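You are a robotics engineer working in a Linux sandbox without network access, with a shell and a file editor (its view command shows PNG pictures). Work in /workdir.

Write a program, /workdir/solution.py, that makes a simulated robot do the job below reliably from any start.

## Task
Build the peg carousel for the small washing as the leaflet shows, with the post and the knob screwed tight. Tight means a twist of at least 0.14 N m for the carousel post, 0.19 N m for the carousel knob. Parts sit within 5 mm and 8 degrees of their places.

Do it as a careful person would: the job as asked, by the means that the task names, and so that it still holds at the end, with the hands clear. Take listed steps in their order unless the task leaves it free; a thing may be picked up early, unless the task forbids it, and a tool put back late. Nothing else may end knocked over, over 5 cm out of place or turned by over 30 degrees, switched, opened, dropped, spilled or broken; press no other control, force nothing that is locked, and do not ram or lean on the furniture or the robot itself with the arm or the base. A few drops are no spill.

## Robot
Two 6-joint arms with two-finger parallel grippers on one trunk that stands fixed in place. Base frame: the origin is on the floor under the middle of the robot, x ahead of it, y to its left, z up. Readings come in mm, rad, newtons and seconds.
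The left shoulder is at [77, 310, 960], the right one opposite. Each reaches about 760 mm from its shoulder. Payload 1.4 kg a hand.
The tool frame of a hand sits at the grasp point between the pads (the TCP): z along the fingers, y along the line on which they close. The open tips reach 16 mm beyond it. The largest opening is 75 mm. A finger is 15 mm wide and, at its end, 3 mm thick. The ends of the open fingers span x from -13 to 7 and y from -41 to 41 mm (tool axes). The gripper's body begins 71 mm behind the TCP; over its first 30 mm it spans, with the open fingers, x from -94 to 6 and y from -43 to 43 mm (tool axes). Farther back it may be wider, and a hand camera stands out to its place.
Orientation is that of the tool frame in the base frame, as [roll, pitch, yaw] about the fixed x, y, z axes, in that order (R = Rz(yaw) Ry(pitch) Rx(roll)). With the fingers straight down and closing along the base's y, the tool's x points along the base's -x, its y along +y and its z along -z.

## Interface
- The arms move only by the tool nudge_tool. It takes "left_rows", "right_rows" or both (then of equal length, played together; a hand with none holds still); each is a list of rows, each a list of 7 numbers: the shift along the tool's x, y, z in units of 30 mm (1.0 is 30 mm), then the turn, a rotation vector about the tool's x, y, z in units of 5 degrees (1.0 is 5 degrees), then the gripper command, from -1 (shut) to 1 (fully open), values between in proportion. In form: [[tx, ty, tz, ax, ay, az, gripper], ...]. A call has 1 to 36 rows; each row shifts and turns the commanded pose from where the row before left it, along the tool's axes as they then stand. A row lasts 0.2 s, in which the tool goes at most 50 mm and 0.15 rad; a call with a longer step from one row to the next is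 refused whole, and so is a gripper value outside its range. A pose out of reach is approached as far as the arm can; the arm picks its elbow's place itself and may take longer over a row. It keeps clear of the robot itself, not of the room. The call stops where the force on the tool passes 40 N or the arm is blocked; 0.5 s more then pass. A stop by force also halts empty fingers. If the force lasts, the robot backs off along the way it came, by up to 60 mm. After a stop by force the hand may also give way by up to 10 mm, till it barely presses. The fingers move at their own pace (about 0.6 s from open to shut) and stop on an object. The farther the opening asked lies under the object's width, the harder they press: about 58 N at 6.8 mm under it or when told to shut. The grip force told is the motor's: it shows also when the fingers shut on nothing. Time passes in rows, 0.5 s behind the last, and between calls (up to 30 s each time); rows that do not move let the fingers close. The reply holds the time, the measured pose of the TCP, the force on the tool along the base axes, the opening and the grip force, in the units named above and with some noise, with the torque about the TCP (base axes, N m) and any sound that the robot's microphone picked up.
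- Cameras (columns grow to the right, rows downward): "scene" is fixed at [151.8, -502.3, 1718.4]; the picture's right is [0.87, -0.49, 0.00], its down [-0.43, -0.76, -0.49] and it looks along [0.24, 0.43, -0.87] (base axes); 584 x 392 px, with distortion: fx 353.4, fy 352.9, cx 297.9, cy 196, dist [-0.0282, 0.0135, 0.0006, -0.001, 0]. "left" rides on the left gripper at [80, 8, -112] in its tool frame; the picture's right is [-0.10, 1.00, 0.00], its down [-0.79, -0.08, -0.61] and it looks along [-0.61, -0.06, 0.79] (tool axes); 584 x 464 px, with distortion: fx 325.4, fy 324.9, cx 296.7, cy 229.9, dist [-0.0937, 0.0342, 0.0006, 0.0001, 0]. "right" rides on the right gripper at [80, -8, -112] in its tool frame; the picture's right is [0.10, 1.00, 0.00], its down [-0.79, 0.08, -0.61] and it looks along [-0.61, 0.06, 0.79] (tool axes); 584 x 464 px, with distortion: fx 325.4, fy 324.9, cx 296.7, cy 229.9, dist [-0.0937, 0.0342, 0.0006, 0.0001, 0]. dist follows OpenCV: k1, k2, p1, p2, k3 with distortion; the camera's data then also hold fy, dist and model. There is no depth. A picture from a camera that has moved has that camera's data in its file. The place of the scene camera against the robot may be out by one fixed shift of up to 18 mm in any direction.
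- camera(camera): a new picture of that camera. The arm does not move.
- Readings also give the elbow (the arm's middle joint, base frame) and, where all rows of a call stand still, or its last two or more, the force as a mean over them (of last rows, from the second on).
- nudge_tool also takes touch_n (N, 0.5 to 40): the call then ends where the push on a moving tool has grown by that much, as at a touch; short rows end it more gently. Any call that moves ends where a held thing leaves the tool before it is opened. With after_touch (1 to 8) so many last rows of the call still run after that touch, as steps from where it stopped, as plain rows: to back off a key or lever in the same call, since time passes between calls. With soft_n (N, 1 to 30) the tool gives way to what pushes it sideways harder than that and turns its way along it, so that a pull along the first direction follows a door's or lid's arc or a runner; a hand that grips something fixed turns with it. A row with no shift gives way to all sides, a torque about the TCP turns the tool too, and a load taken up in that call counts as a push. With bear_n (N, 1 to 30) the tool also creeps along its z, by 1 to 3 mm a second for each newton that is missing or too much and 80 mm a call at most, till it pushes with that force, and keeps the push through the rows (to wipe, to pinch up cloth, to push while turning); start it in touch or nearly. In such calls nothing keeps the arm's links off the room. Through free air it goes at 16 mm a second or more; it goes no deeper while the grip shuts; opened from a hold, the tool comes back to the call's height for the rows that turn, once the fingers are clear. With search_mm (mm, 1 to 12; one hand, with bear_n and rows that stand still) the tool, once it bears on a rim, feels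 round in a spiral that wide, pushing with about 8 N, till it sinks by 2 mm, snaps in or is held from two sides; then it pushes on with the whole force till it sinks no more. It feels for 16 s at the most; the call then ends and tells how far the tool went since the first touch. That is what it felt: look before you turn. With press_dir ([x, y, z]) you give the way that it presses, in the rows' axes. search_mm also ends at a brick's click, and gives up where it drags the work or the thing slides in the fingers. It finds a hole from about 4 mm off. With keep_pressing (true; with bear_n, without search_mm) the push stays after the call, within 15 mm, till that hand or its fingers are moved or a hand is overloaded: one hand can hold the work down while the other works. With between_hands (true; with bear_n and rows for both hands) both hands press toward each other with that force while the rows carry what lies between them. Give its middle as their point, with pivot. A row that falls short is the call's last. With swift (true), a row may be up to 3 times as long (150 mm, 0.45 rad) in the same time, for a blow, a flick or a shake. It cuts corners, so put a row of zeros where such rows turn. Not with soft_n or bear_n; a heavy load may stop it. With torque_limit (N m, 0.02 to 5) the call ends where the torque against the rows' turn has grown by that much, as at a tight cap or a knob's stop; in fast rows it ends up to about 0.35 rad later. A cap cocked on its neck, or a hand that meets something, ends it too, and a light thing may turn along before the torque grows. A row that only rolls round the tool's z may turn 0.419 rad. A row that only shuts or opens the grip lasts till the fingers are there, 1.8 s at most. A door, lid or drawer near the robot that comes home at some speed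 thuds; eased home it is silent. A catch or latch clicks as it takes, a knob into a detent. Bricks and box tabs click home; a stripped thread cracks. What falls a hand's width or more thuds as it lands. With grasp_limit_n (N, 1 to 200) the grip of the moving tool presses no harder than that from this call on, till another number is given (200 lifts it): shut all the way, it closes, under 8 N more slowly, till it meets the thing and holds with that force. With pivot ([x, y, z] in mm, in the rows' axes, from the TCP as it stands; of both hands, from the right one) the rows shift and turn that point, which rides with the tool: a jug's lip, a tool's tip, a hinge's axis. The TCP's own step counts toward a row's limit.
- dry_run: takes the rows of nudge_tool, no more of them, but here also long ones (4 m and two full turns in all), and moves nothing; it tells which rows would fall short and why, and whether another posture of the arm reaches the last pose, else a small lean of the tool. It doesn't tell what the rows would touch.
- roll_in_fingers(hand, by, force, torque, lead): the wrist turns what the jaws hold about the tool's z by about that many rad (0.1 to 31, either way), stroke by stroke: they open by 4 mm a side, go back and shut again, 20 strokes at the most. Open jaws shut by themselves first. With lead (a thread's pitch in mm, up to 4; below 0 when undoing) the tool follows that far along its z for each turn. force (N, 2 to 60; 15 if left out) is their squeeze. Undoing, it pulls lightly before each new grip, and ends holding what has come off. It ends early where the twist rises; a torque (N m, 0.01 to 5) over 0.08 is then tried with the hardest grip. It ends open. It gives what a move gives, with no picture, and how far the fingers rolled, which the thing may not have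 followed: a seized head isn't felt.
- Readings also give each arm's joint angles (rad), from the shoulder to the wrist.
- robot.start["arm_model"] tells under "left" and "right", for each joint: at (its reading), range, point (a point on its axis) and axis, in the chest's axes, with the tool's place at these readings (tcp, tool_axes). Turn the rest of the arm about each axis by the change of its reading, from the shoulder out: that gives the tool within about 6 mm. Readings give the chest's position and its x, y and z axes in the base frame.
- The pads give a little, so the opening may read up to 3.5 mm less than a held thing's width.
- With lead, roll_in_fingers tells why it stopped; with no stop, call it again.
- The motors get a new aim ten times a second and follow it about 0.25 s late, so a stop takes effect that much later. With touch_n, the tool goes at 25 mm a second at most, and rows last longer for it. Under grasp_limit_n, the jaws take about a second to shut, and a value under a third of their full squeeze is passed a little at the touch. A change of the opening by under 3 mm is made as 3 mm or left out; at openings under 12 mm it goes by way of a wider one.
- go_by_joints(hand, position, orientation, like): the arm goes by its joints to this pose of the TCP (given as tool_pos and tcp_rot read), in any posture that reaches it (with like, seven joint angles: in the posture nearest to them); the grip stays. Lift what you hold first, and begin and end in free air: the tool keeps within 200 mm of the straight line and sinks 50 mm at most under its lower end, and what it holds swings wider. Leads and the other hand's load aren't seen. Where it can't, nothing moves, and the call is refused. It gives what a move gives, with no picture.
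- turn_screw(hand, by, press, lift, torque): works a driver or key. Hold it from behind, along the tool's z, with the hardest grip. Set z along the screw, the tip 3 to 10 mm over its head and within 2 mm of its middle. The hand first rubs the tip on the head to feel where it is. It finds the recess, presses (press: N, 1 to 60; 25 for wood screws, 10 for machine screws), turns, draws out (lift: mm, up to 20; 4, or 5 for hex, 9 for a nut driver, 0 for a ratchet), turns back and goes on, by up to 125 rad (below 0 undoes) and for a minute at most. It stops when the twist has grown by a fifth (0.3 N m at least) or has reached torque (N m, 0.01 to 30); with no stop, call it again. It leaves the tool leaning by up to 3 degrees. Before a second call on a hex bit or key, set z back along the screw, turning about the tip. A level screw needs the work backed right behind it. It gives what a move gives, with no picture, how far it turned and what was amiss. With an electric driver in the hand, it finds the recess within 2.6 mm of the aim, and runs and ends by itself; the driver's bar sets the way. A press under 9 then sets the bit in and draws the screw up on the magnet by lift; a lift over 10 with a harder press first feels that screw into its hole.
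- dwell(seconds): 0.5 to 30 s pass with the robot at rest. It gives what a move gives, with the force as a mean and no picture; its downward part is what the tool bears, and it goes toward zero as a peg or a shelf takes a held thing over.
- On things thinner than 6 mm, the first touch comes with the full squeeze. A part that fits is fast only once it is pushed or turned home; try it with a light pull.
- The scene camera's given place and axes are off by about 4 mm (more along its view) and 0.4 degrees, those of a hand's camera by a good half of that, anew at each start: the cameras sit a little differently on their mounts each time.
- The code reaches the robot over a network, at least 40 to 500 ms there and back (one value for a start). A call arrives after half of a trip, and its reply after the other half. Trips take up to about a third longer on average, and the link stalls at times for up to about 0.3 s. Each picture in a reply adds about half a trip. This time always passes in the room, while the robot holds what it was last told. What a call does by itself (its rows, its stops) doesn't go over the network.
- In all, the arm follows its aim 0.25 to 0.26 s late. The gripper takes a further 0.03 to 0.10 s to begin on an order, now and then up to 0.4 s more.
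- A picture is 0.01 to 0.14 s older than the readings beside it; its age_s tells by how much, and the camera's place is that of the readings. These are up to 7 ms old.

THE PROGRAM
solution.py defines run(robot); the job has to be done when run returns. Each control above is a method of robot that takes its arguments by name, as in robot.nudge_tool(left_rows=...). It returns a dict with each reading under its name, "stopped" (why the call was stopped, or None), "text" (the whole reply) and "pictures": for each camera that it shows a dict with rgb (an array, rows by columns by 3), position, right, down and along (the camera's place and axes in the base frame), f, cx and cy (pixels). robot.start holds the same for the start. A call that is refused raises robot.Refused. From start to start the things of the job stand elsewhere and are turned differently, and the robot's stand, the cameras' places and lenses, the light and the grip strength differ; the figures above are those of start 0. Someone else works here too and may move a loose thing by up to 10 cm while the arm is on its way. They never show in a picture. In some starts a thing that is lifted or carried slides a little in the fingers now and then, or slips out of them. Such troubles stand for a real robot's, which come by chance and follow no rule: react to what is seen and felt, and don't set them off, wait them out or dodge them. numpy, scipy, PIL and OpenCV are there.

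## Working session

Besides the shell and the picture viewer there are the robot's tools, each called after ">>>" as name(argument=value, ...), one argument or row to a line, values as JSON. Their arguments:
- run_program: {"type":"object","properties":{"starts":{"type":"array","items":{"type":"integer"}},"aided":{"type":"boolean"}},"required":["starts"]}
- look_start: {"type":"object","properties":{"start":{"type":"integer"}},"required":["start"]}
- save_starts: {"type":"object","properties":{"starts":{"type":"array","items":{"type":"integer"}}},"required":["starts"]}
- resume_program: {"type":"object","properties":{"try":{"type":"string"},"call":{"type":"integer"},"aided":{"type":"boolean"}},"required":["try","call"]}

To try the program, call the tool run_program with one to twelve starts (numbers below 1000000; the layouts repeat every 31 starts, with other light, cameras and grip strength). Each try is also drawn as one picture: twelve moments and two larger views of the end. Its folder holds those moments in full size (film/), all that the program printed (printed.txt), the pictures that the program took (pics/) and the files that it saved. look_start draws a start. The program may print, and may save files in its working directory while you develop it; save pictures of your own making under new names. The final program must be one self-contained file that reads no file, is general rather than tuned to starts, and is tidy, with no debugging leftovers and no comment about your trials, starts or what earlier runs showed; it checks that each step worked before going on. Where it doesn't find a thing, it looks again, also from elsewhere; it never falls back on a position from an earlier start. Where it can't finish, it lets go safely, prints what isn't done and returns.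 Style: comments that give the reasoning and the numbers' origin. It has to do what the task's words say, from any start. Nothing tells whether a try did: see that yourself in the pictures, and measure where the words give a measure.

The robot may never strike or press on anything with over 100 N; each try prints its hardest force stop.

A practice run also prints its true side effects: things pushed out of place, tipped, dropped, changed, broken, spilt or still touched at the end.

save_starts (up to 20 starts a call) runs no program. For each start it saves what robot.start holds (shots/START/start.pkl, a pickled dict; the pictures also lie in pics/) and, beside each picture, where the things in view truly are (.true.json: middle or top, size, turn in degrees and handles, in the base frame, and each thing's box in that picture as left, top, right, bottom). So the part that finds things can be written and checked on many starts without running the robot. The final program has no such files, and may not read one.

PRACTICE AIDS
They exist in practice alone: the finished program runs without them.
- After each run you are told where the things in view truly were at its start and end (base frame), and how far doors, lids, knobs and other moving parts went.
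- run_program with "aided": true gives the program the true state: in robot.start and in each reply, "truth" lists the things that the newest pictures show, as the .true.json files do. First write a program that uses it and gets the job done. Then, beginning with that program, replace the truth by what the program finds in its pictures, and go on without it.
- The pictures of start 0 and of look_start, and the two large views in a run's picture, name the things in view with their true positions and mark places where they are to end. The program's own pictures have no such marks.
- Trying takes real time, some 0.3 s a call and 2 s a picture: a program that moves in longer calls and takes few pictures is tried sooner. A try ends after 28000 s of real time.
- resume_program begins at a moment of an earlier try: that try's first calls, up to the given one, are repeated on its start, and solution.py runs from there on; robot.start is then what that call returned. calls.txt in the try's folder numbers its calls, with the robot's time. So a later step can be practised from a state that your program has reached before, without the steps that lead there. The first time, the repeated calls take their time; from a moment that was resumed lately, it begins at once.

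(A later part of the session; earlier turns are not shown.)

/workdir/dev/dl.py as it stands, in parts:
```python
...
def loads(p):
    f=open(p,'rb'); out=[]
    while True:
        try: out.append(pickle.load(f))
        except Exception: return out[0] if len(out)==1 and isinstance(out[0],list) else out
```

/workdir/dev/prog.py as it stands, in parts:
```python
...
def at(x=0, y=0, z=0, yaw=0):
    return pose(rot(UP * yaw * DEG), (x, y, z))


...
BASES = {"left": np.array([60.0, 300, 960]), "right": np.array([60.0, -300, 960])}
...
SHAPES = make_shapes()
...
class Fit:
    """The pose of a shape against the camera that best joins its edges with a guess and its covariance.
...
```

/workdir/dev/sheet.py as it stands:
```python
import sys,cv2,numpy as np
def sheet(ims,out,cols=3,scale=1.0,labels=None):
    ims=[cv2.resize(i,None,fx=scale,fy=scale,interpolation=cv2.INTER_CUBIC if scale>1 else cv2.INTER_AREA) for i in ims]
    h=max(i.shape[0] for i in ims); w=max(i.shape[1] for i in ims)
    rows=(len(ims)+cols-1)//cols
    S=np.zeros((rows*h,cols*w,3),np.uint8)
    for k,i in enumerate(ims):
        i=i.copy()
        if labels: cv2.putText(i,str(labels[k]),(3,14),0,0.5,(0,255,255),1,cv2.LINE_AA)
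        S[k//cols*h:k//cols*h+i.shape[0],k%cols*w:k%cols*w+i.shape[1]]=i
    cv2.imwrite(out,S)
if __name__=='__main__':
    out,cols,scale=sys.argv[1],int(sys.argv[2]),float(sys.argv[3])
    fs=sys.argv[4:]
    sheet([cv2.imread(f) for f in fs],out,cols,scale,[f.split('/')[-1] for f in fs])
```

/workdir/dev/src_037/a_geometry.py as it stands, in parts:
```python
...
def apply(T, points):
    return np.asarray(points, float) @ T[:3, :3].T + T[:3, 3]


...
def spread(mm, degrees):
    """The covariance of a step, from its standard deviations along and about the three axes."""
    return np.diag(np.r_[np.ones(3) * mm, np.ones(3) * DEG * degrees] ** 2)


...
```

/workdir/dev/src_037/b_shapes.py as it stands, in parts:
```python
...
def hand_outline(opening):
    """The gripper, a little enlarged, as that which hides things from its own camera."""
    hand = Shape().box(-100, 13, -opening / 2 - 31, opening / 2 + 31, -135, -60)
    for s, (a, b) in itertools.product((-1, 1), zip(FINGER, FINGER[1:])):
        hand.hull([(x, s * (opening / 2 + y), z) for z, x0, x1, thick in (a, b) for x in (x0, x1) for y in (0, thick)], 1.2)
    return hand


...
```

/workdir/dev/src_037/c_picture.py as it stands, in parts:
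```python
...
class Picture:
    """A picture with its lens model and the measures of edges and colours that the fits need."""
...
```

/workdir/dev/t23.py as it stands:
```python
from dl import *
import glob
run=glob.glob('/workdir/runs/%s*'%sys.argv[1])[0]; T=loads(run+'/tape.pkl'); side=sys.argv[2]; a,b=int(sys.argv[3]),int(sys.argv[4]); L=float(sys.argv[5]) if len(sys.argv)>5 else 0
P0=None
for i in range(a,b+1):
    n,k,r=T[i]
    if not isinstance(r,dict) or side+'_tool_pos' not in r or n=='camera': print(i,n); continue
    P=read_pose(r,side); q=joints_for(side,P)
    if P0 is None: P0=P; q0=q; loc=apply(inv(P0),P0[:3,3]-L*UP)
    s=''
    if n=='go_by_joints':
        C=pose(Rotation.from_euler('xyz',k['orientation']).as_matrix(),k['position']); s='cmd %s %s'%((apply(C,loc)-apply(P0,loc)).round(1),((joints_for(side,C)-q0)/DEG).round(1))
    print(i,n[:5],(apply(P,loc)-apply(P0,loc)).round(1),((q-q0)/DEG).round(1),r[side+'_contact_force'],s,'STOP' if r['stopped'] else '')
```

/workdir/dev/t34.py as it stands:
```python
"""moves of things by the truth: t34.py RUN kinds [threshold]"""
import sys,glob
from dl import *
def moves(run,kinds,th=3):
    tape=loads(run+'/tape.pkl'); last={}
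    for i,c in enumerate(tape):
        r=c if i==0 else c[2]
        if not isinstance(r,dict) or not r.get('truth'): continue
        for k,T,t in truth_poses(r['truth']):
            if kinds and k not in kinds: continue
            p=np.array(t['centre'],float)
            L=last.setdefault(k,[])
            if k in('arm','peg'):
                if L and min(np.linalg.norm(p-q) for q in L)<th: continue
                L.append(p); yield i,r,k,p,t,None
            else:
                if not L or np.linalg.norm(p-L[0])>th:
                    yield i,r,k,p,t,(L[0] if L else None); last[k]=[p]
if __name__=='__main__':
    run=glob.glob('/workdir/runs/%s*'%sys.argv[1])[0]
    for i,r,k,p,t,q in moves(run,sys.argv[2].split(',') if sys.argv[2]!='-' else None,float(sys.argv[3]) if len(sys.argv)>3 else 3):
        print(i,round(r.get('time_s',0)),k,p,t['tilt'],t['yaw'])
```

View /workdir/runs/037_start15/film.png

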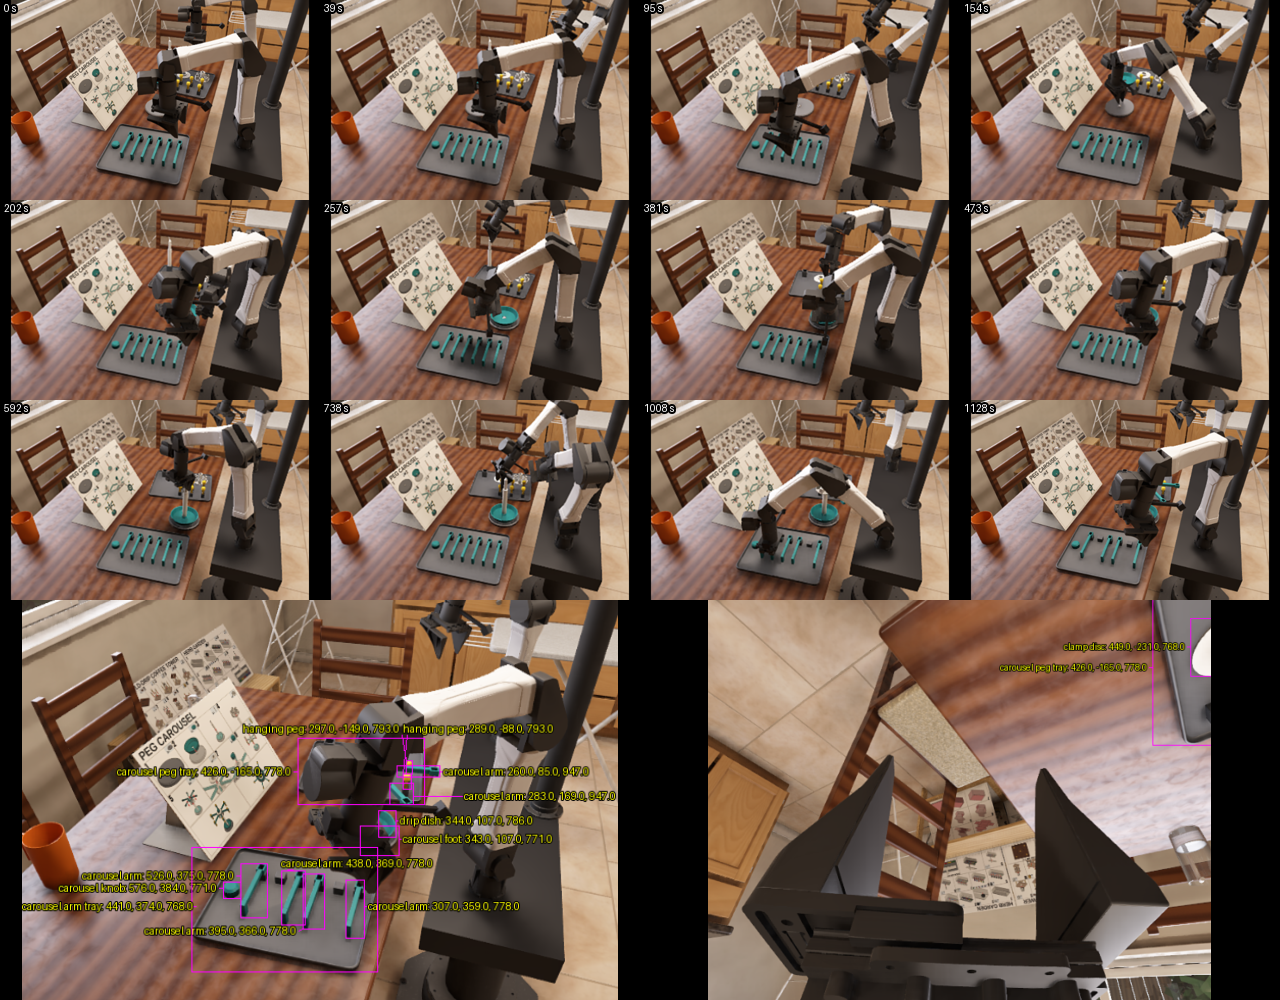

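```bash
cd /workdir/runs/037_start15; sed -n '222,240p;420,433p;462,470p;504,522p' log.txt | cut -c1-230; cd /workdir/dev; python3 t23.py 037_start15 right 92 104; python3 t23.py 037_start15 left 92 104 | head -3
```

```text
[92 246s] ===== fitting the post
[92 246s] plan 37.47 ('right', 'post', 'grasp', 30, 'spin', 0) 2
[95 258s] look 32 right post 0.84/4.1 peg t 0.77/0.3
[98 263s] arrive right [ 0. 24. 82. 42. -2. -4.] [-1.  1. -1.  1.  1.  1.] [ 0.03  0.19 -0.44  0.44 -0.1  -0.07] miss [-0.1 -0.1 -0.5]
[99 263s] look 33 right post 0.84/1.1 peg t 0.81/0.1
[103 269s] look 34 right post* 0.67/4.7
[103 269s] in hand [ 0.75  0.39 -0.9   0.25 -1.32 -0.08]
[103 269s] target 16.21 0 0
[105 283s] view [ 0.22 -0.9  -0.37]
[107 283s] look 35 left fing 0.90/0.0 dish 0.68/1.2 foot 0.75(c0.0)/0.2 post* 0.79/13.5 arm 0.96/0.4 arm 0.97/0.1 arm 0.25/0.3
[107 283s] look 36 right dish 0.83/3.1 post* 0.70/7.1 arm 0.56/3.5 arm 0.78/0.5 arm 0.45/0.2
[110 289s] arrive right [57. 36. 59. 53.  7. 13.] [-1. -1.  1. -1.  1.  1.] [-2.19 -1.63  7.28 -6.27  4.17  2.46] miss [-8.2  3.4 18.1]
[112 289s] look 37 left fing 0.90/0.0 dish 0.70/0.3 foot 0.75(c0.0)/0.1 post* 0.51/5.0 post* 0.85/17.9 arm 0.95/0.1 arm 0.95/0.0 arm 0.31/0.4
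[112 289s] look 38 right dish 0.82/2.6 post* 0.87/13.2 arm 0.52/0.3 arm 0.64/0.5 arm 0.54/0.7
[113 304s] view [-0.44 -0.83 -0.34]
[114 304s] look 39 left fing 0.90/0.0 dish 0.71/1.6 foot 0.81(c0.1)/0.3 post* 0.44/1.7 post* 0.84/15.6
[114 304s] hover [-7.8   4.44  4.53] aside [0. 0.]
[117 309s] arrive right [56. 36. 57. 55. 10. 15.] [-1. -1.  1. -1.  1.  1.] [-1.26 -1.08  3.28 -2.15  2.83  1.2 ] miss [-2.2  3.8  5.5]
[119 309s] look 40 left fing 0.88/0.0 dish 0.72/0.3 foot 0.79(c0.2)/0.2 post* 0.81/12.8
[330 834s] ===== fitting the arm
[334 847s] look 104 right fing 0.79/0.0 dish 0.85/2.2 foot 0.88(c0.0)/0.3 hub 0.88/0.4 post 0.70/0.1 peg 0.68/3.8 peg 0.75/0.8 peg t 0.06/0.0
[334 847s] find peg [141  39] 0.64/1.0/0
[334 847s] find peg [141  32] 0.70/1.0/0 0.32/1.0/85
[334 847s] missing [] [[415. -67. 803.]]
[336 853s] look 105 right fing 0.93/0.0 dish 0.84/1.2 foot 0.94(c0.3)/0.0 peg 0.78/0.5 peg 0.82/0.2 peg 0.47(c0.6)/0.2 peg t 0.05/0.1 post 0.82/0.0
[336 853s] turn [0.35 0.4  0.35 0.27 0.39 0.47 0.49 0.48 0.28 0.33 0.37 0.35]
[338 862s] look 106 left fing 0.86/0.0 hub 0.71/1.0 dish 0.93/1.3 disc 0.67/0.9 post 0.59/0.2 peg 0.38/0.6 peg 0.70/10.5 peg 0.75/0.2 peg 0.52/0.1 peg 0.71/0.1
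[338 862s] turn [0.96 0.96 0.94 0.73 0.79 1.11 1.17 1.17 0.87 0.92 0.97 0.91]
[338 862s] plan 34.32 ('left', 'arm', 'grasp', 7.0, 'spin', 0) 2
[342 875s] look 107 left arm 0.91/1.1 arm 0.38/1.1 arm 0.92/0.2 arm 0.85/0.3 arm t 0.27/0.1 arm 0.78/0.3
[342 875s] TROUBLE the arm isn't where it was
[344 881s] look 108 right fing 0.90/0.0 hub 0.90/0.9 dish 0.87/0.9 post 0.77/0.2
[344 881s] ===== fitting the arm
[391 960s] ===== fitting the arm
[394 968s] look 123 left fing 0.80/0.0 dish 0.90/1.9 foot 0.60(c0.0)/0.2 arm 0.80/0.8 arm 0.78/1.4 arm 0.85/0.4 arm t 0.41/0.1 arm 0.83/0.3 arm 0.82/0.2 knob 0.87/0.2
[394 968s] missing [] []
[394 968s] plan 42.4 ('left', 'arm', 'grasp', -3.0, 'spin', 0) 2
[397 976s] look 124 left arm 0.89/1.4 arm 0.56/1.8 arm 0.87/0.2 arm t 0.55/0.6 arm 0.78/0.2
[397 976s] TROUBLE the arm isn't where it was
[399 980s] look 125 right fing 0.88/0.0 hub 0.89/1.6 dish 0.85/0.6 arm 0.87/0.4 post 0.78/0.1
[399 980s] ===== fitting the arm
[403 992s] look 126 left fing 0.79/0.0 dish 0.80/2.2 foot 0.56(c0.0)/0.3 arm 0.78/1.4 arm 0.84/1.0 arm 0.86/0.2 arm t 0.42/0.1 arm 0.84/0.2 arm 0.84/0.1 knob 0.87/0.1
[454 1068s] ===== fitting the arm
[454 1068s] plan 46.62 ('left', 'arm', 'grasp', -3.0, 'spin', 0) 2
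[456 1076s] look 142 left arm 0.90/1.1 arm 0.59/1.8 arm 0.86/0.3 arm t 0.60/0.4
[456 1076s] TROUBLE the arm isn't where it was
[458 1081s] look 143 right fing 0.96/0.0 hub 0.84/1.1 dish 0.83/0.5 foot 0.95(c0.1)/0.3 arm 0.81/0.5 post 0.76/0.1 arm 0.93/0.1
[458 1081s] ===== fitting the arm
[461 1088s] look 144 left fing 0.81/0.0 dish 0.77/2.8 foot 0.67(c0.0)/0.2 arm 0.76/2.2 arm 0.77/1.3 arm 0.80/0.6 arm t 0.50/0.1 post 0.66/0.1
[461 1088s] missing [] []
[461 1088s] plan 54.71 ('left', 'arm', 'grasp', -3.0, 'spin', 0) 2
[464 1095s] look 145 left arm 0.89/1.3 arm 0.60/2.1 arm 0.87/0.2 arm t 0.62/0.3
[464 1095s] TROUBLE the arm isn't where it was
[466 1099s] look 146 right fing 0.90/0.0 hub 0.83/2.3 dish 0.81/0.6 arm 0.80/0.5 arm 0.86/0.1 post 0.81/0.2
[466 1099s] ===== fitting the arm
[469 1105s] look 147 left fing 0.81/0.1 dish 0.79/1.6 foot 0.59(c0.0)/0.6 arm 0.82/1.3 arm 0.84/1.5 arm t 0.49/0.2 arm 0.88/0.1 arm 0.85/0.1 knob 0.89/0.1
[469 1105s] missing [] []
[469 1105s] plan 60.32 ('left', 'arm', 'grasp', 2.0, 'spin', 0) 2
[472 1112s] look 148 left arm 0.91/1.2 arm 0.50/2.6 arm 0.88/0.2 arm t 0.54/0.5 arm 0.85/0.1
[472 1112s] TROUBLE the arm isn't where it was
[474 1116s] look 149 right fing 0.86/0.1 hub 0.85/0.7 dish 0.90/0.6 arm 0.84/0.6 arm 0.88/0.1 post 0.84/0.2
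92 camera
93 nudge [0. 0. 0.] [0. 0. 0. 0. 0. 0.] [-3.0, 0.1, -2.0]  
94 nudge [ 0.9  0.2 -0.9] [-0.1 -0.   0.3 -0.5  0.2 -0. ] [-2.6, 0.5, -0.2]  
95 camera
96 nudge [-0.9  1.3 -2.9] [ 0.7 -1.4  3.1 -3.  -2.  -1.4] [2.5, 0.1, 0.3]  
97 go_by [  6.    1.4 -12.4] [ 0.1  1.1  1.4 -2.9 -0.1 -0.6] [-3.4, -0.2, -1.9] cmd [  4.5   1.9 -13.6] [ 0.   1.5  0.8 -1.9  0.7  0.1] 
98 dwell [  6.1   1.7 -12.4] [ 0.1  1.1  1.4 -2.9  0.3 -0.3] [-3.3, 0.9, -1.1]  
99 camera
100 nudge [ 15.3   1.8 -28.4] [ 0.1  4.   0.6 -4.4  0.2 -0.2] [-3.8, 0.3, -0.3]  
101 nudge [ 16.7   0.6 -28.5] [-0.   4.2  0.4 -4.6  0.3 -0.2] [-3.4, 1.6, -0.9]  
102 nudge [17.9  0.7 27.2] [ -0.1   4.9 -13.3   8.4   0.6  -0.1] [-2.9, 0.6, -2.1]  
103 camera
104 nudge [-197.5  435.    19.5] [ 57.1  15.7 -29.6  17.    8.9  16.3] [-1.1, -3.3, -2.0]  
92 camera
93 nudge [0. 0. 0.] [0. 0. 0. 0. 0. 0.] [-0.4, -0.5, 0.1]  
94 nudge [0. 0. 0.] [0. 0. 0. 0. 0. 0.] [1.3, -0.1, 0.0]  
```

```bash
cd /workdir/dev; export OMP_NUM_THREADS=1; python3 ov.py 037_start15 2 1.0 142 r142 34 r35; cat ov.py | head -40
```

```text
"""python ov.py RUN out cols scale ids... ; id may be N or N:x,y,w (crop in upright picture); prefix r for raw"""
from dl import *
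import glob
run=glob.glob('/workdir/runs/%s*'%sys.argv[1])[0]; L=loads(run+'/looks.pkl'); ims=[]; sc=float(sys.argv[3])
for a in sys.argv[4:]:
    raw=a[0]=='r'; a=a.lstrip('r'); i=int(a.split(':')[0]); i%=len(L); l=L[i]; f,c,d=l['lens']
    P=Picture(dict(rgb=cv2.imread(run+'/look%03d.png'%i)[...,::-1].copy(),f=f[0],fy=f[1],cx=c[0],cy=c[1],dist=d,right=[1,0,0],down=[0,1,0],along=[0,0,1],position=[0,0,0]))
    B=[] if raw else [(hand_outline(l['open'][h]),l['tools'][h]) for h in BASES]+[(SHAPES[k],T) for k,T in l['things']]
    if B: B.append((finger_edges(l['open'][l['side']]),l['tools'][l['side']]))
    if ':' in a:
        x,y,w=map(int,a.split(':')[1].split(',')); k=max(1,round(584*sc/w)); im=overlay(P,B,k); h=w*464//584
        x=min(max(x-w//2,0),584-w); y=min(max(y-h//2,0),464-h); im=im[k*y:k*(y+h),k*x:k*(x+w)]
    else: im=overlay(P,B,2)
    ims.append(cv2.resize(im,(int(584*sc),int(464*sc)),interpolation=cv2.INTER_AREA))
sheet(ims,'/workdir/v/a.png',int(sys.argv[2]),1,sys.argv[4:])
```

View /workdir/v/a.png

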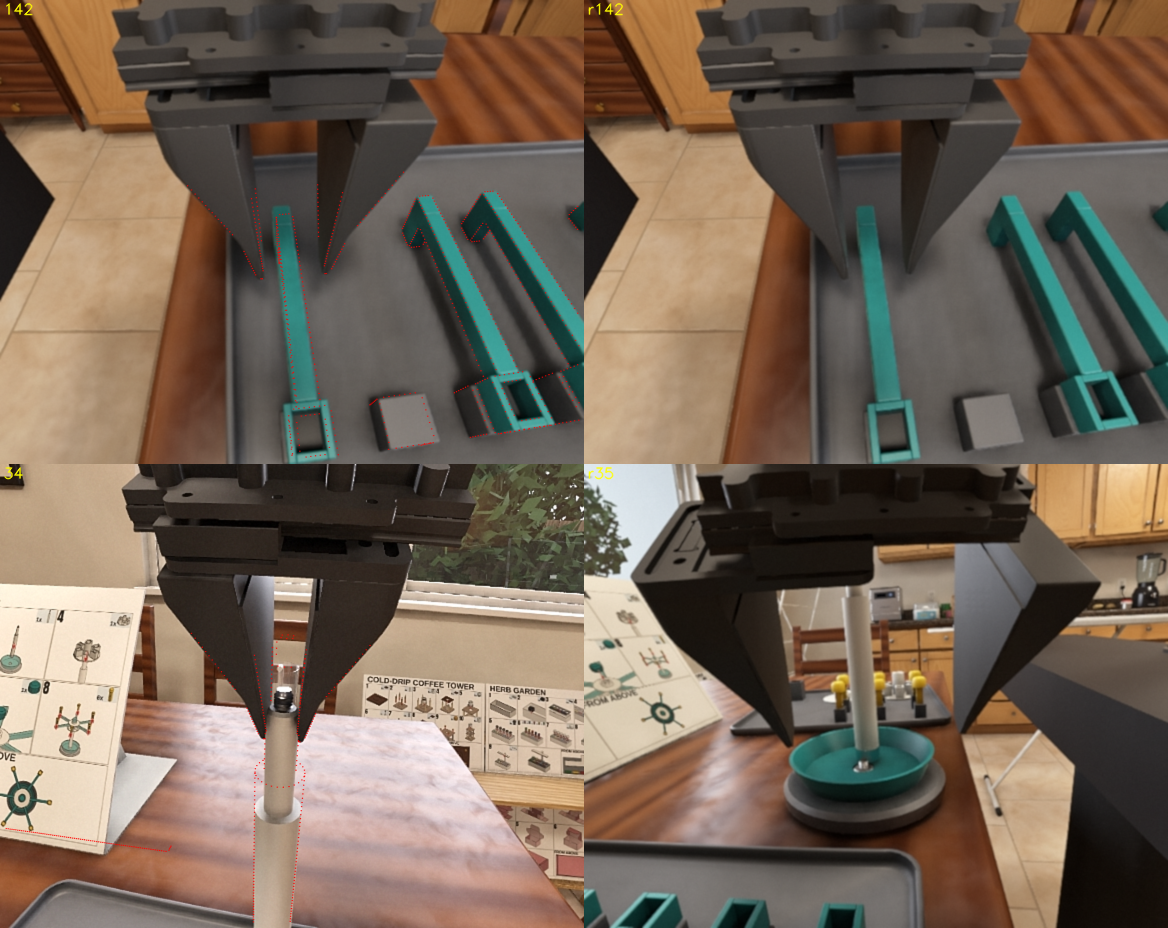

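```bash
cd /workdir/dev; export OMP_NUM_THREADS=1; sed -n 100,250p src/c_picture.py; cat t30.py; grep -n "post" src/b_shapes.py
```

```text
        near = self.shows(u, reach + 1 - self.PAD)
        for k, (x, y) in zip(layers[near], np.round(u[near]).astype(int) + self.PAD):
            total += maps[k, y - reach:y + reach + 1, x - reach:x + reach + 1]
        return total / len(u)

    def colour_map(self, colour):
        """0 to 1 for each pixel. The bounds part teal and yellow from the brown wood and the grey trays."""
        if colour not in self.maps:
            r, g, b = cv2.split(self.smooth + 4)
            if colour == "teal":
                level = np.minimum((g - r) / g - 0.10, (b - r) / g - 0.04) * 12
            elif colour == "yellow":
                level = np.minimum((g - b) / g - 0.2 - 1.2 * np.maximum(0.86 - g / r, 0), g / r - 0.66) * 12
            else:
                level = np.minimum(np.minimum(b, g) / r - 0.6, r / g - 0.85) * 12 * (g > 70)
            self.maps[colour] = np.clip(level, 0, 1)
        return self.maps[colour]


def unhidden(X, bodies):
    """The indices of the points X (camera frame) that none of the bodies (shape, pose there) hides."""
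    keep = np.arange(len(X))
    for shape, T in bodies:
        corners = apply(T, shape.corners)
        if not len(keep) or not len(corners) or corners[:, 2].max() < 0:
            continue
        near = np.arange(len(keep))
        if corners[:, 2].min() > 5:
            box, x = corners[:, :2] / corners[:, 2:], X[keep, :2] / X[keep, 2:]
            near = np.flatnonzero((x > box.min(0)).all(1) & (x < box.max(0)).all(1))
        if len(near):
            back = inv(T)
            keep = np.delete(keep, near[shape.hides(back[:3, 3], apply(back, X[keep[near]]))])
    return keep


def seen_edges(picture, shape, T, others):
    """The edge points and tangents (in its own frame) that show of a shape at T in the camera's frame."""
    points, tangents = shape.edges(inv(T)[:3, 3])
    X = apply(T, points)
    u, _, length = picture.edge_pixels(X, tangents @ T[:3, :3].T)
    keep = np.flatnonzero((X[:, 2] > 20) & picture.shows(u) & (length * X[:, 2] > 0.25 * picture.focal[0]))
    keep = keep[unhidden(X[keep], [(shape, T)] + others)]
    return points[keep], tangents[keep]


def colour_share(picture, shape, T, others):
    """The share of a shape's unhidden core that shows its colour; 1 where that can't be told."""
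    if shape.colour is None:
        return 1.0
    X = apply(T, shape.core)
    X = X[(X[:, 2] > 20) & picture.shows(picture.pixels(X))]
    X = X[unhidden(X, others)]
    return float(picture.sample(picture.colour_map(shape.colour), picture.pixels(X)).mean()) if len(X) > 3 else 1.0


class Fit:
    """The pose of a shape against the camera that best joins its edges with a guess and its covariance.

    step is the change from the guess, in the shape's axes. info and pull are the edges' own normal
    equations for that step, and quality is the share of the edges that were found where they belong.
    """
    EDGE_SIGMA = 0.7  # px; an edge point scatters by 0.3 px, but neighbours err alike

    def __init__(self, picture, shape, guess, cov, others):
        self.picture, self.shape, self.guess, self.others = picture, shape, guess, others
        self.root = np.linalg.cholesky(cov + spread(1e-3, 1e-3))
        self.step, self.quality, self.colour, self.reach = np.zeros(6), 0.0, 0.0, 0
        self.points, self.tangents = seen_edges(picture, shape, guess, others)
        self.count = len(self.points)
        if self.count < 12:
            return
        trials = [self.refine(step, reaches) for step, reaches in self.starts()]
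        self.step = max(trials, key=lambda t: t[0] - 0.002 * self.surprise(t[1]) ** 2)[1]
        self.points, self.tangents = seen_edges(picture, shape, self.pose(), others)
        self.count = len(self.points)
        if self.count >= 12:
            self.quality, self.step, self.info, self.pull = self.refine(self.step, (2, 1.5))
            self.colour = colour_share(picture, shape, self.pose(), others)

    def pose(self, step=None):
        return self.guess @ from_step(self.step if step is None else step)

    def surprise(self, step):
        """The length of a step in standard deviations of the guess."""
        return np.linalg.norm(np.linalg.solve(self.root, step))

    def good(self, least=0):
        """More is asked of a wide search or an unlikely result. Shade takes most of a colour, and all of a pale one."""
        wide = np.clip((self.reach - 8) / 12, 0, 1)
        least = max(least, 0.52 + 0.13 * wide, min(0.06 * self.surprise(self.step) + 0.34, 0.8))
        return self.quality > least and (self.colour > 0.12 + 0.45 * wide or self.shape.colour == "pale")

    def share(self):
        """How much of the shape is in the picture and not hidden by others."""
        return self.count / len(self.shape.own_edges(inv(self.pose())[:3, 3], 10000)[0])

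    def rates(self, T, points):
        """How the pixels of points move with a step of the shape: n by 2 by 6."""
        J = self.picture.pixel_rates(apply(T, points)) @ T[:3, :3]
        return np.concatenate([J, np.cross(points[:, None], J)], 2)

    def starts(self):
        """Steps to refine from: a search over shifts in the picture and over the largest other motions."""
        every = slice(None, None, 1 + len(self.points) // 150)
        points, tangents = self.points[every], self.tangents[every]
        G = self.rates(self.guess, points) @ self.root
        shift = G.mean(0)
        rest = (G - shift).reshape(-1, 6)
        sizes, modes = np.linalg.eigh(rest.T @ rest / len(points))
        sizes = np.sqrt(np.maximum(sizes, 0))
        shift_cov = shift @ shift.T + 0.25 * np.eye(2)
        self.reach = reach = int(min(3.5 * np.sqrt(np.linalg.eigvalsh(shift_cov)[1]) + 1, 70))
        if reach < 4 and sizes[-1] < 0.8:
            return [(np.zeros(6), (3, 2))]
        grids = [np.linspace(-2, 2, 1 + 2 * min(int(size * 0.8), most)) if size > 1.25 else [0]
                 for size, most in zip(sizes[:-4:-1], (4, 2, 1))]
        offsets = np.stack(np.meshgrid(*[np.arange(-reach, reach + 1)] * 2), -1)
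        found = []
        for weights in itertools.product(*grids):
            z = modes[:, :-4:-1] @ weights
            z -= shift.T @ np.linalg.solve(shift_cov, shift @ z)
            T = self.pose(self.root @ z)
            u, normals, _ = self.picture.edge_pixels(apply(T, points), tangents @ T[:3, :3].T)
            scores = self.picture.shifted_mean(self.picture.edge_maps(), self.picture.bins(normals), u, reach)
            scores -= 0.003 * (((offsets @ np.linalg.inv(shift_cov)) * offsets).sum(-1) + z @ z)
            for _ in range(2):
                best = offsets[np.unravel_index(scores.argmax(), scores.shape)]
                found.append((scores.max(), best, self.root @ (z + shift.T @ np.linalg.solve(shift_cov, best))))
                scores[np.abs(offsets - best).max(-1) < 5] = -1
        found.sort(key=lambda f: -f[0])
        rivals = [f for f in found if np.abs(f[1] - found[0][1]).max() >= 5 and f[0] > 0.7 * found[0][0]]
        return [(f[2], (4, 3, 3, 2, 2) if sizes[-1] > 1 else (3, 2, 2)) for f in found[:2] + rivals[:2]]

    def refine(self, step, reaches):
        for reach in reaches:
            T = self.pose(step)
            u, normals, length = self.picture.edge_pixels(apply(T, self.points), self.tangents @ T[:3, :3].T)
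            offset, contrast = self.picture.find_edges(u, normals, reach)
            J = np.einsum("nk,nkj->nj", normals, self.rates(T, self.points))
            J -= np.c_[J[:, :3] @ skew(step[3:]), J[:, :3] @ skew(step[:3]) + J[:, 3:] @ skew(step[3:])] / 2  # the step's own bend
            room = np.minimum(length * self.shape.spacing / 3, 1)  # samples closer than 3 px tell the same
            trust = room * np.clip((contrast - 2) / 14, 0, 1) * self.picture.shows(u) / self.EDGE_SIGMA ** 2
            target, miss = offset + J @ step, offset
            for _ in range(3):
                weight = trust / (1 + (3 * miss / reach) ** 2) ** 2
                info, pull = J.T @ (J * weight[:, None]), J.T @ (weight * target)
                step = self.root @ np.linalg.solve(np.eye(6) + self.root.T @ info @ self.root, self.root.T @ pull)
                miss = target - J @ step
        quality = np.sum(room * np.clip((contrast - 2) / 6, 0, 1) * np.exp(-miss ** 2)) / room.sum()
        return float(quality), step, info, pull
from hz import *
import hz
hz.TAPE[0]=False; hz.LOG[0]=sys.stdout
def load(run,ck):
    M,n=pickle.load(open('/workdir/runs/%s/ck_%s.pkl'%(run,ck),'rb'))
    for t in M.world.things: t.shape=SHAPES[t.kind]
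    M.__dict__.setdefault("misses",[]); M.failures=0
    return M
if __name__=='__main__':
  for run,ck,kind,off in (('036_start14','01','post',[-0.12,0.21,-0.52,0.85,0.39,-0.02]),('036_start60','09','disc',[.17,-.08,-.17,.21,.09,.14])):
    M=load(run,ck); W=M.world
    h,th,g,tg=M.plan(W.all(kind),M.targets(kind))
    T=tg.T@g.T; drop=HEIGHTS[kind][1]
    print(run,h.side,[ (h.joints(P)/DEG).round(0) for P in (T,T@BACK,raised(T,drop))],[round(float(W.joint_room(h.side,h.joints(P))),3) for P in (T,T@BACK,raised(T,drop))],[round(float(W.joint_room(h.side,W.rough_joints(h.side,P))),3) for P in (T,T@BACK,raised(T,drop))])
    th.T=inv(g.T)@from_step(np.array(off)*[1,1,1,DEG,DEG,DEG]); th.holder=h.side
    local=cached(hand_balls,round(g.width+16)); R=Room(h,(),())
    for t in M.targets(kind):
        T=t.T@inv(th.T); poses=[raised(T,3),raised(T,3)@BACK,raised(T,drop)]
        rm=[round(float(W.joint_room(h.side,W.rough_joints(h.side,P))),3) for P in poses]
        if min(rm)>0: print(round(yaw_of(t.T)),rm,[round(R.clearance(h.joints(P),local),1) for P in poses])
176:    post = Shape("pale").turned([(0, 0), (11, 0), (11, 11.5), (11, 150), (7, 150), (7, 200.6), (5.5, 202), (3.8, 202),
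204:    kit = {"foot": foot.cored((30, 18), (60, 18)), "dish": dish.cored((30, 2), (48, 2)), "post": post.cored([(0, 0, 10), (0, 0, 195)]),
```

```bash
cd /workdir/dev; export OMP_NUM_THREADS=1; cat > t35.py <<'EOF'
"""qualities of a held post at slides along its axis, from looks.pkl"""
from dl import *
import glob
def pic(run,i,l):
    f,c,d=l['lens']
    return Picture(dict(rgb=cv2.imread(run+'/look%03d.png'%i)[...,::-1].copy(),f=f[0],fy=f[1],cx=c[0],cy=c[1],dist=d,right=[1,0,0],down=[0,1,0],along=[0,0,1],position=[0,0,0]))
def bodies(l,but): return [(hand_outline(l['open'][h]),l['tools'][h]) for h in BASES]+[(SHAPES[k],T) for k,T in l['things'] if T is not but and k!='leaflet']
if __name__=='__main__':
  for run in sorted(glob.glob('/workdir/runs/%s*'%sys.argv[1])):
    L=loads(run+'/looks.pkl'); ids=[int(l.split('look ')[1].split()[0]) for l in open(run+'/log.txt') if '] look ' in l and 'post*' in l][:int(sys.argv[2])]
    for i in ids:
        l=L[i]; P=pic(run,i,l); T=[T for k,T in l['things'] if k=='post'][0]
        zs=np.arange(8,-41,-4)
        q=np.array([Fit(P,SHAPES['post'],T@at(z=z),spread([.5,.5,1.5],[.4,.4,.01]),bodies(l,T)).quality for z in zs])
        print(run[-11:],i,l['side'],(q*100).round().astype(int),zs[q.argmax()],round(q.max()-q[2],2))
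EOF
python3 t35.py 037_start15 9; python3 t35.py 037_start1[0167] 5
```

```text
037_start15 34 right [63 60 66 68 70 71 79 82 83 85 77 74 69] -28 0.19
037_start15 35 left [65 73 74 73 78 78 76 75 75 74 72 69 69] -12 0.04
037_start15 36 right [72 72 73 76 78 93 93 93 77 76 75 63 62] -16 0.2
037_start15 37 left [77 83 83 83 72 74 75 77 75 71 68 68 66] 0 0.0
037_start15 38 right [73 86 87 90 78 73 72 67 62 60 56 53 50] -4 0.03
037_start15 39 left [62 67 68 66 56 61 60 62 64 63 62 60 56] 0 0.0
037_start15 40 left [66 68 69 68 67 63 63 64 65 66 64 66 63] 0 0.0
037_start15 41 right [83 90 90 90 76 75 72 64 60 59 55 51 47] -4 0.0
037_start15 42 left [57 50 62 62 61 55 55 50 49 49 47 45 45] 0 0.0
037_start10 35 right [69 74 72 72 70 69 64 62 61 57 54 52 53] 4 0.02
037_start10 36 left [77 85 85 85 76 76 75 66 66 59 64 66 64] 0 0.0
037_start10 37 right [74 76 76 74 68 68 63 62 58 56 52 50 44] 4 0.01
037_start10 38 left [67 69 69 70 67 60 59 58 59 60 61 59 57] -4 0.0
037_start10 39 right [75 77 75 70 70 67 61 62 62 57 54 50 47] 4 0.02
037_start11 30 right [73 85 83 82 65 63 60 60 56 57 55 49 48] 4 0.01
037_start11 31 left [66 74 74 70 71 64 65 59 57 63 62 58 58] 4 0.0
037_start11 32 right [71 88 87 87 65 62 60 59 58 55 53 54 51] 4 0.01
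037_start11 33 left [70 70 77 77 77 72 71 69 70 63 64 59 61] -4 0.0
037_start11 34 right [71 85 85 85 64 63 60 57 59 58 55 52 42] -4 0.0
037_start16 34 right [69 76 83 82 58 52 52 49 46 45 46 45 38] 0 0.0
037_start16 35 left [79 79 80 80 67 69 67 63 67 70 69 66 65] -4 0.01
037_start16 36 right [77 87 87 87 62 60 52 50 48 47 48 45 35] 4 0.01
037_start16 37 left [80 81 81 83 84 84 79 79 77 74 72 69 69] -8 0.03
037_start16 38 right [62 75 87 86 86 60 53 51 47 48 49 42 38] 0 0.0
037_start17 33 right [62 75 79 81 58 57 56 49 53 47 44 46 38] -4 0.02
037_start17 34 left [70 75 75 69 62 63 57 55 54 54 52 52 48] 4 0.0
037_start17 35 right [76 86 87 85 70 69 58 58 58 56 52 49 44] 0 0.0
037_start17 36 left [72 83 83 82 70 70 69 64 64 63 62 60 57] 4 0.0
037_start17 37 right [74 87 87 86 68 68 61 58 55 56 55 50 50] 4 0.01
```

```bash
cd /workdir/dev; export OMP_NUM_THREADS=1; cat > t36.py <<'EOF'
from t35 import *
run='/workdir/runs/037_start15'; L=loads(run+'/looks.pkl')
for i in (107,124,142,145,148):
    l=L[i]; P=pic(run,i,l); tool=l['tools'][l['side']]
    arms=[T for k,T in l['things'] if k=='arm']; arms.sort(key=lambda T:np.linalg.norm(apply(inv(tool)@T,(0,0,28))[:2]))
    for T in arms[:2]:
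      for nz in (spread(.3,.3),spread([2,2,.1],[.2,.2,2]),spread(2,2)):
        f=Fit(P,SHAPES['arm'],T,nz,bodies(l,T)); print(i,round(f.quality,2),round(f.colour,2),(f.step/[1,1,1,DEG,DEG,DEG]).round(1),end=' | ')
      print()
EOF
python3 t36.py; python3 t34.py 037_start15 arm 1.5 | head -30
```

```text
107 0.37 1.0 [-0.2 -0.6  0.1  0.2 -0.2 -0. ] | 107 0.49 1.0 [-4.4 -1.8  0.   0.1 -0.   0.3] | 107 0.77 1.0 [-1.9 -1.9  6.6 -0.5  0.   0.1] | 
107 0.92 1.0 [ 0.  -0.1  0.2 -0.1 -0.  -0. ] | 107 0.91 1.0 [ 0.  -0.1  0.  -0.1 -0.  -0. ] | 107 0.94 1.0 [ 0.  -0.6  0.9 -0.5  0.2  0.1] | 
124 0.54 1.0 [ 0.3 -0.9  0.   0.2  0.2  0. ] | 124 0.6 1.0 [-2.1 -1.1  0.  -0.  -0.  -0.3] | 124 0.76 1.0 [-1.7 -0.9  5.8  1.1  0.3  0. ] | 
124 0.88 1.0 [-0.1  0.1 -0.1  0.1 -0.1 -0.1] | 124 0.88 1.0 [-0.2  0.1 -0.   0.  -0.1 -0. ] | 124 0.89 1.0 [-0.2  0.4 -0.3  0.2 -0.1 -0. ] | 
142 0.58 1.0 [-0.3 -1.   0.1  0.3 -0.2  0.1] | 142 0.59 1.0 [-0.4 -1.1  0.  -0.  -0.   0.1] | 142 0.76 1.0 [-1.8 -1.2  5.2  0.8  0.9  0.2] | 
142 0.9 1.0 [-0.1  0.1 -0.   0.  -0.1 -0.1] | 142 0.9 1.0 [-0.1  0.1 -0.   0.  -0.1 -0.1] | 142 0.9 1.0 [-0.1  0.2 -0.1  0.1 -0.1 -0.1] | 
145 0.58 1.0 [-0.2 -1.1  0.1  0.3 -0.1  0.2] | 145 0.61 1.0 [-2.  -1.4  0.  -0.1 -0.  -0. ] | 145 0.76 1.0 [-1.8 -1.4  4.9  0.6  0.9  0.1] | 
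145 0.89 1.0 [-0.1  0.1 -0.   0.1 -0.1 -0. ] | 145 0.89 1.0 [-0.1  0.1 -0.   0.1 -0.1 -0. ] | 145 0.89 1.0 [-0.1  0.2 -0.1  0.2 -0.1 -0. ] | 
148 0.4 1.0 [-0.  -1.   0.   0.4 -0.1  0.1] | 148 0.53 1.0 [ 0.6 -1.6  0.  -0.  -0.  -0.3] | 148 0.78 1.0 [-1.  -2.4  6.2 -0.7 -0.1  0.1] | 
148 0.91 1.0 [-0.1  0.   0.1  0.1  0.   0. ] | 148 0.91 1.0 [-0.2  0.   0.   0.   0.1  0.1] | 148 0.92 1.0 [-0.2  0.1  0.1  0.3  0.2  0.1] | 
0 0 arm [307. 359. 778.] 0 -86.0
0 0 arm [351. 362. 778.] 0 -86.0
0 0 arm [395. 366. 778.] 0 -86.0
0 0 arm [438. 369. 778.] 0 -86.0
0 0 arm [482. 372. 778.] 0 -86.0
0 0 arm [526. 375. 778.] 0 -86.0
358 911 arm [350. 363. 814.] 0 -86.0
359 0 arm [348. 363. 814.] 0 -86.0
360 920 arm [279. 170. 987.] 1 136.0
364 931 arm [280. 164. 995.] 3 139.0
365 932 arm [279. 167. 984.] 3 138.0
366 933 arm [280. 165. 984.] 2 138.0
369 936 arm [281. 165. 988.] 2 139.0
370 937 arm [280. 168. 976.] 2 138.0
371 939 arm [281. 166. 976.] 1 137.0
378 946 arm [280. 167. 972.] 0 137.0
381 950 arm [282. 167. 972.] 0 136.0
382 951 arm [281. 167. 969.] 0 136.0
386 956 arm [282. 168. 950.] 0 136.0
388 958 arm [281. 168. 947.] 4 136.0
413 1010 arm [480. 372. 812.] 0 -86.0
415 1018 arm [261.  83. 986.] 1 -164.0
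419 1029 arm [259.  88. 994.] 3 -167.0
420 1030 arm [259.  87. 983.] 2 -166.0
421 1032 arm [260.  86. 982.] 2 -166.0
424 1035 arm [259.  86. 987.] 2 -167.0
425 1036 arm [258.  86. 976.] 1 -165.0
426 1037 arm [260.  85. 975.] 1 -165.0
439 1052 arm [260.  84. 973.] 1 -165.0
440 1053 arm [260.  84. 971.] 1 -165.0
```

```bash
cd /workdir/dev; export OMP_NUM_THREADS=1; python3 ov.py 037_start15 2 1.0 142:300,400,160 142:285,250,160; sed -n 1,135p src/b_shapes.py
```

```text
# ------------------------------------------------------------------------------------ shapes

class Shape:
    """A rigid body of boxes and turned profiles, with the edges that a camera sees of it."""

    def __init__(self, colour=None, spacing=2.5):
        self.colour, self.spacing = colour, spacing
        self.points, self.tangents = np.zeros((0, 3)), np.zeros((0, 3))
        self.corners = np.zeros((0, 3))  # they enclose the body
        self.core = np.zeros((0, 3))  # points within it, which show its colour from any side
        self.boxes, self.hulls, self.cones = [], [], np.zeros((0, 4))

    def line(self, a, b, T=np.eye(4)):
        a, b = apply(T, [a, b])
        length = np.linalg.norm(b - a)
        n = max(2, round(length / self.spacing))
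        end = min(1.2 / length, 0.3)  # corners are blurred, so the samples keep away from them
        t = end + (1 - 2 * end) * (np.arange(n) + 0.5) / n
        self.points = np.r_[self.points, a + t[:, None] * (b - a)]
        self.tangents = np.r_[self.tangents, np.tile((b - a) / length, (n, 1))]
        return self

    def rect(self, x0, x1, width, z, T=np.eye(4), sides=range(4)):
        c = [(x0, -width / 2, z), (x1, -width / 2, z), (x1, width / 2, z), (x0, width / 2, z)]
        for i in sides:
            self.line(c[i], c[(i + 1) % 4], T)
        return self

    def uprights(self, xs, width, z0, z1, T=np.eye(4)):
        for x, y in itertools.product(xs, (-width / 2, width / 2)):
            self.line((x, y, z0), (x, y, z1), T)
        return self

    def hull(self, corners, margin=0.0):
        planes = np.unique(ConvexHull(corners).equations.round(6), axis=0)
        self.hulls.append(np.c_[planes[:, :3], margin - planes[:, 3]])
        corners = np.array(corners, float)
        self.corners = np.r_[self.corners, corners + 2 * margin * np.sign(corners - corners.mean(0))]
        return self

    def box(self, x0, x1, y0, y1, z0, z1, T=np.eye(4)):
        half = np.array([x1 - x0, y1 - y0, z1 - z0]) / 2
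        self.boxes.append((inv(T @ at(x0 + half[0], y0 + half[1], z0 + half[2])), half))
        normals = np.r_[np.eye(3), -np.eye(3)] @ T[:3, :3].T
        self.hulls.append(np.c_[normals, np.array([x1, y1, z1, -x0, -y0, -z0]) + normals @ T[:3, 3]])
        self.corners = np.r_[self.corners, apply(T, list(itertools.product((x0, x1), (y0, y1), (z0, z1))))]
        return self

    def socket(self, T, length, width, wall, z0, z1, lower_edges=True):
        """Four walls round a hole of that length and width."""
        a, b = length / 2, width / 2
        for s in (-1, 1):
            self.box(*sorted((s * a, s * (a + wall))), -b - wall, b + wall, z0, z1, T)
            self.box(-a, a, *sorted((s * b, s * (b + wall))), z0, z1, T)
        self.rect(-a, a, width, z1, T)
        for z in (z1, z0) if lower_edges else (z1,):
            self.rect(-a - wall, a + wall, width + 2 * wall, z, T)
        return self.uprights((-a - wall, a + wall), width + 2 * wall, z0, z1, T)

    def turned(self, profile, faint=()):
        """A body of revolution from (radius, height) corners; faint ones give no edge."""
        for i, (r, z) in enumerate(profile):
            if r > 0 and i not in faint:
                a = np.linspace(0, 2 * np.pi, max(8, round(2 * np.pi * r / self.spacing)), endpoint=False)
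                self.points = np.r_[self.points, np.c_[r * np.cos(a), r * np.sin(a), z + 0 * a]]
                self.tangents = np.r_[self.tangents, np.c_[-np.sin(a), np.cos(a), 0 * a]]
            a = np.arange(8) * np.pi / 4
            self.corners = np.r_[self.corners, np.c_[1.09 * r * np.cos(a), 1.09 * r * np.sin(a), z + 0 * a]]
        self.cones = np.r_[self.cones, np.c_[profile[:-1], profile[1:]]]
        return self

    def cored(self, *segments):
        """Adds core points along lines, or round circles given as (radius, height)."""
        for s in segments:
            if np.ndim(s) == 1:
                a = np.linspace(0, 2 * np.pi, 24, endpoint=False)
                self.core = np.r_[self.core, np.c_[s[0] * np.cos(a), s[0] * np.sin(a), s[1] + 0 * a]]
            else:
                self.core = np.r_[self.core, np.linspace(s[0], s[1], 2 + int(np.linalg.norm(np.subtract(*s)) / 4))]
        self.middle = UP * np.median(self.core[:, 2])
        return self

    def finished(self):
        """Notes the body's bounds, and a skin of points about 6 mm apart that stands for it when carried."""
        self.low, self.high = self.corners.min(0), self.corners.max(0)
        points = np.concatenate([self.edges(np.array(eye))[0] for eye in ((900, 0, 0), (0, 900, 0))])
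        self.skin = points[np.unique(np.floor(points / 6), axis=0, return_index=True)[1]]
        return self

    def edges(self, eye):
        """Points and tangents of all edges, with the outline of round sides as seen from eye."""
        points, tangents = [self.points], [self.tangents]
        distance, direction = max(np.hypot(eye[0], eye[1]), 1e-6), np.arctan2(eye[1], eye[0])
        for r0, z0, r1, z1 in self.cones[self.cones[:, 3] - self.cones[:, 1] > 2.5]:
            k = (r1 - r0) / (z1 - z0)
            c = (r0 + k * (eye[2] - z0)) / distance
            if abs(c) < 1:
                n = max(2, round((z1 - z0) / self.spacing))
                z = z0 + (z1 - z0) * (np.arange(n) + 0.5) / n
                r = r0 + k * (z - z0)
                for a in direction + np.array([-1, 1]) * np.arccos(c):
                    points.append(np.c_[r * np.cos(a), r * np.sin(a), z])
                    tangents.append(np.tile(np.array([k * np.cos(a), k * np.sin(a), 1]) / np.hypot(k, 1), (n, 1)))
        return np.concatenate(points), np.concatenate(tangents)

    def own_edges(self, eye, most):
        """About so many of the edge points and tangents that the body itself doesn't hide from eye."""
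        points, tangents = self.edges(eye)
        shown = np.flatnonzero(~self.hides(eye, points))
        shown = shown[::1 + len(shown) // most]
        return points[shown], tangents[shown]

    def hides(self, eye, points, slack=0.6):
        """Which points the body hides from eye; a point within slack of its surface stays seen."""
        ray = points - eye
        length = np.linalg.norm(ray, axis=1)
        ray, end = ray / length[:, None], length - slack
        hidden = np.zeros(len(points), bool)
        with np.errstate(all="ignore"):
            for planes in self.hulls:
                rate = ray @ planes[:, :3].T
                t = (planes[:, 3] - 0.03 - planes[:, :3] @ eye) / rate
                entry, leave = np.where(rate < 0, t, 0).max(1), np.where(rate >= 0, t, 1e9).min(1)
                hidden |= (entry < leave) & (entry < end)
            for r0, z0, r1, z1 in self.cones:
                if z0 == z1:
                    t = (z0 - eye[2]) / ray[:, 2]
                    r = np.hypot(eye[0] + t * ray[:, 0], eye[1] + t * ray[:, 1])
                    hidden |= (t > 0) & (t < end) & (r > min(r0, r1)) & (r < max(r0, r1))
                    continue
                k = (r1 - r0) / (z1 - z0)
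                r = r0 + k * (eye[2] - z0)
                a = ray[:, 0] ** 2 + ray[:, 1] ** 2 - (k * ray[:, 2]) ** 2
```

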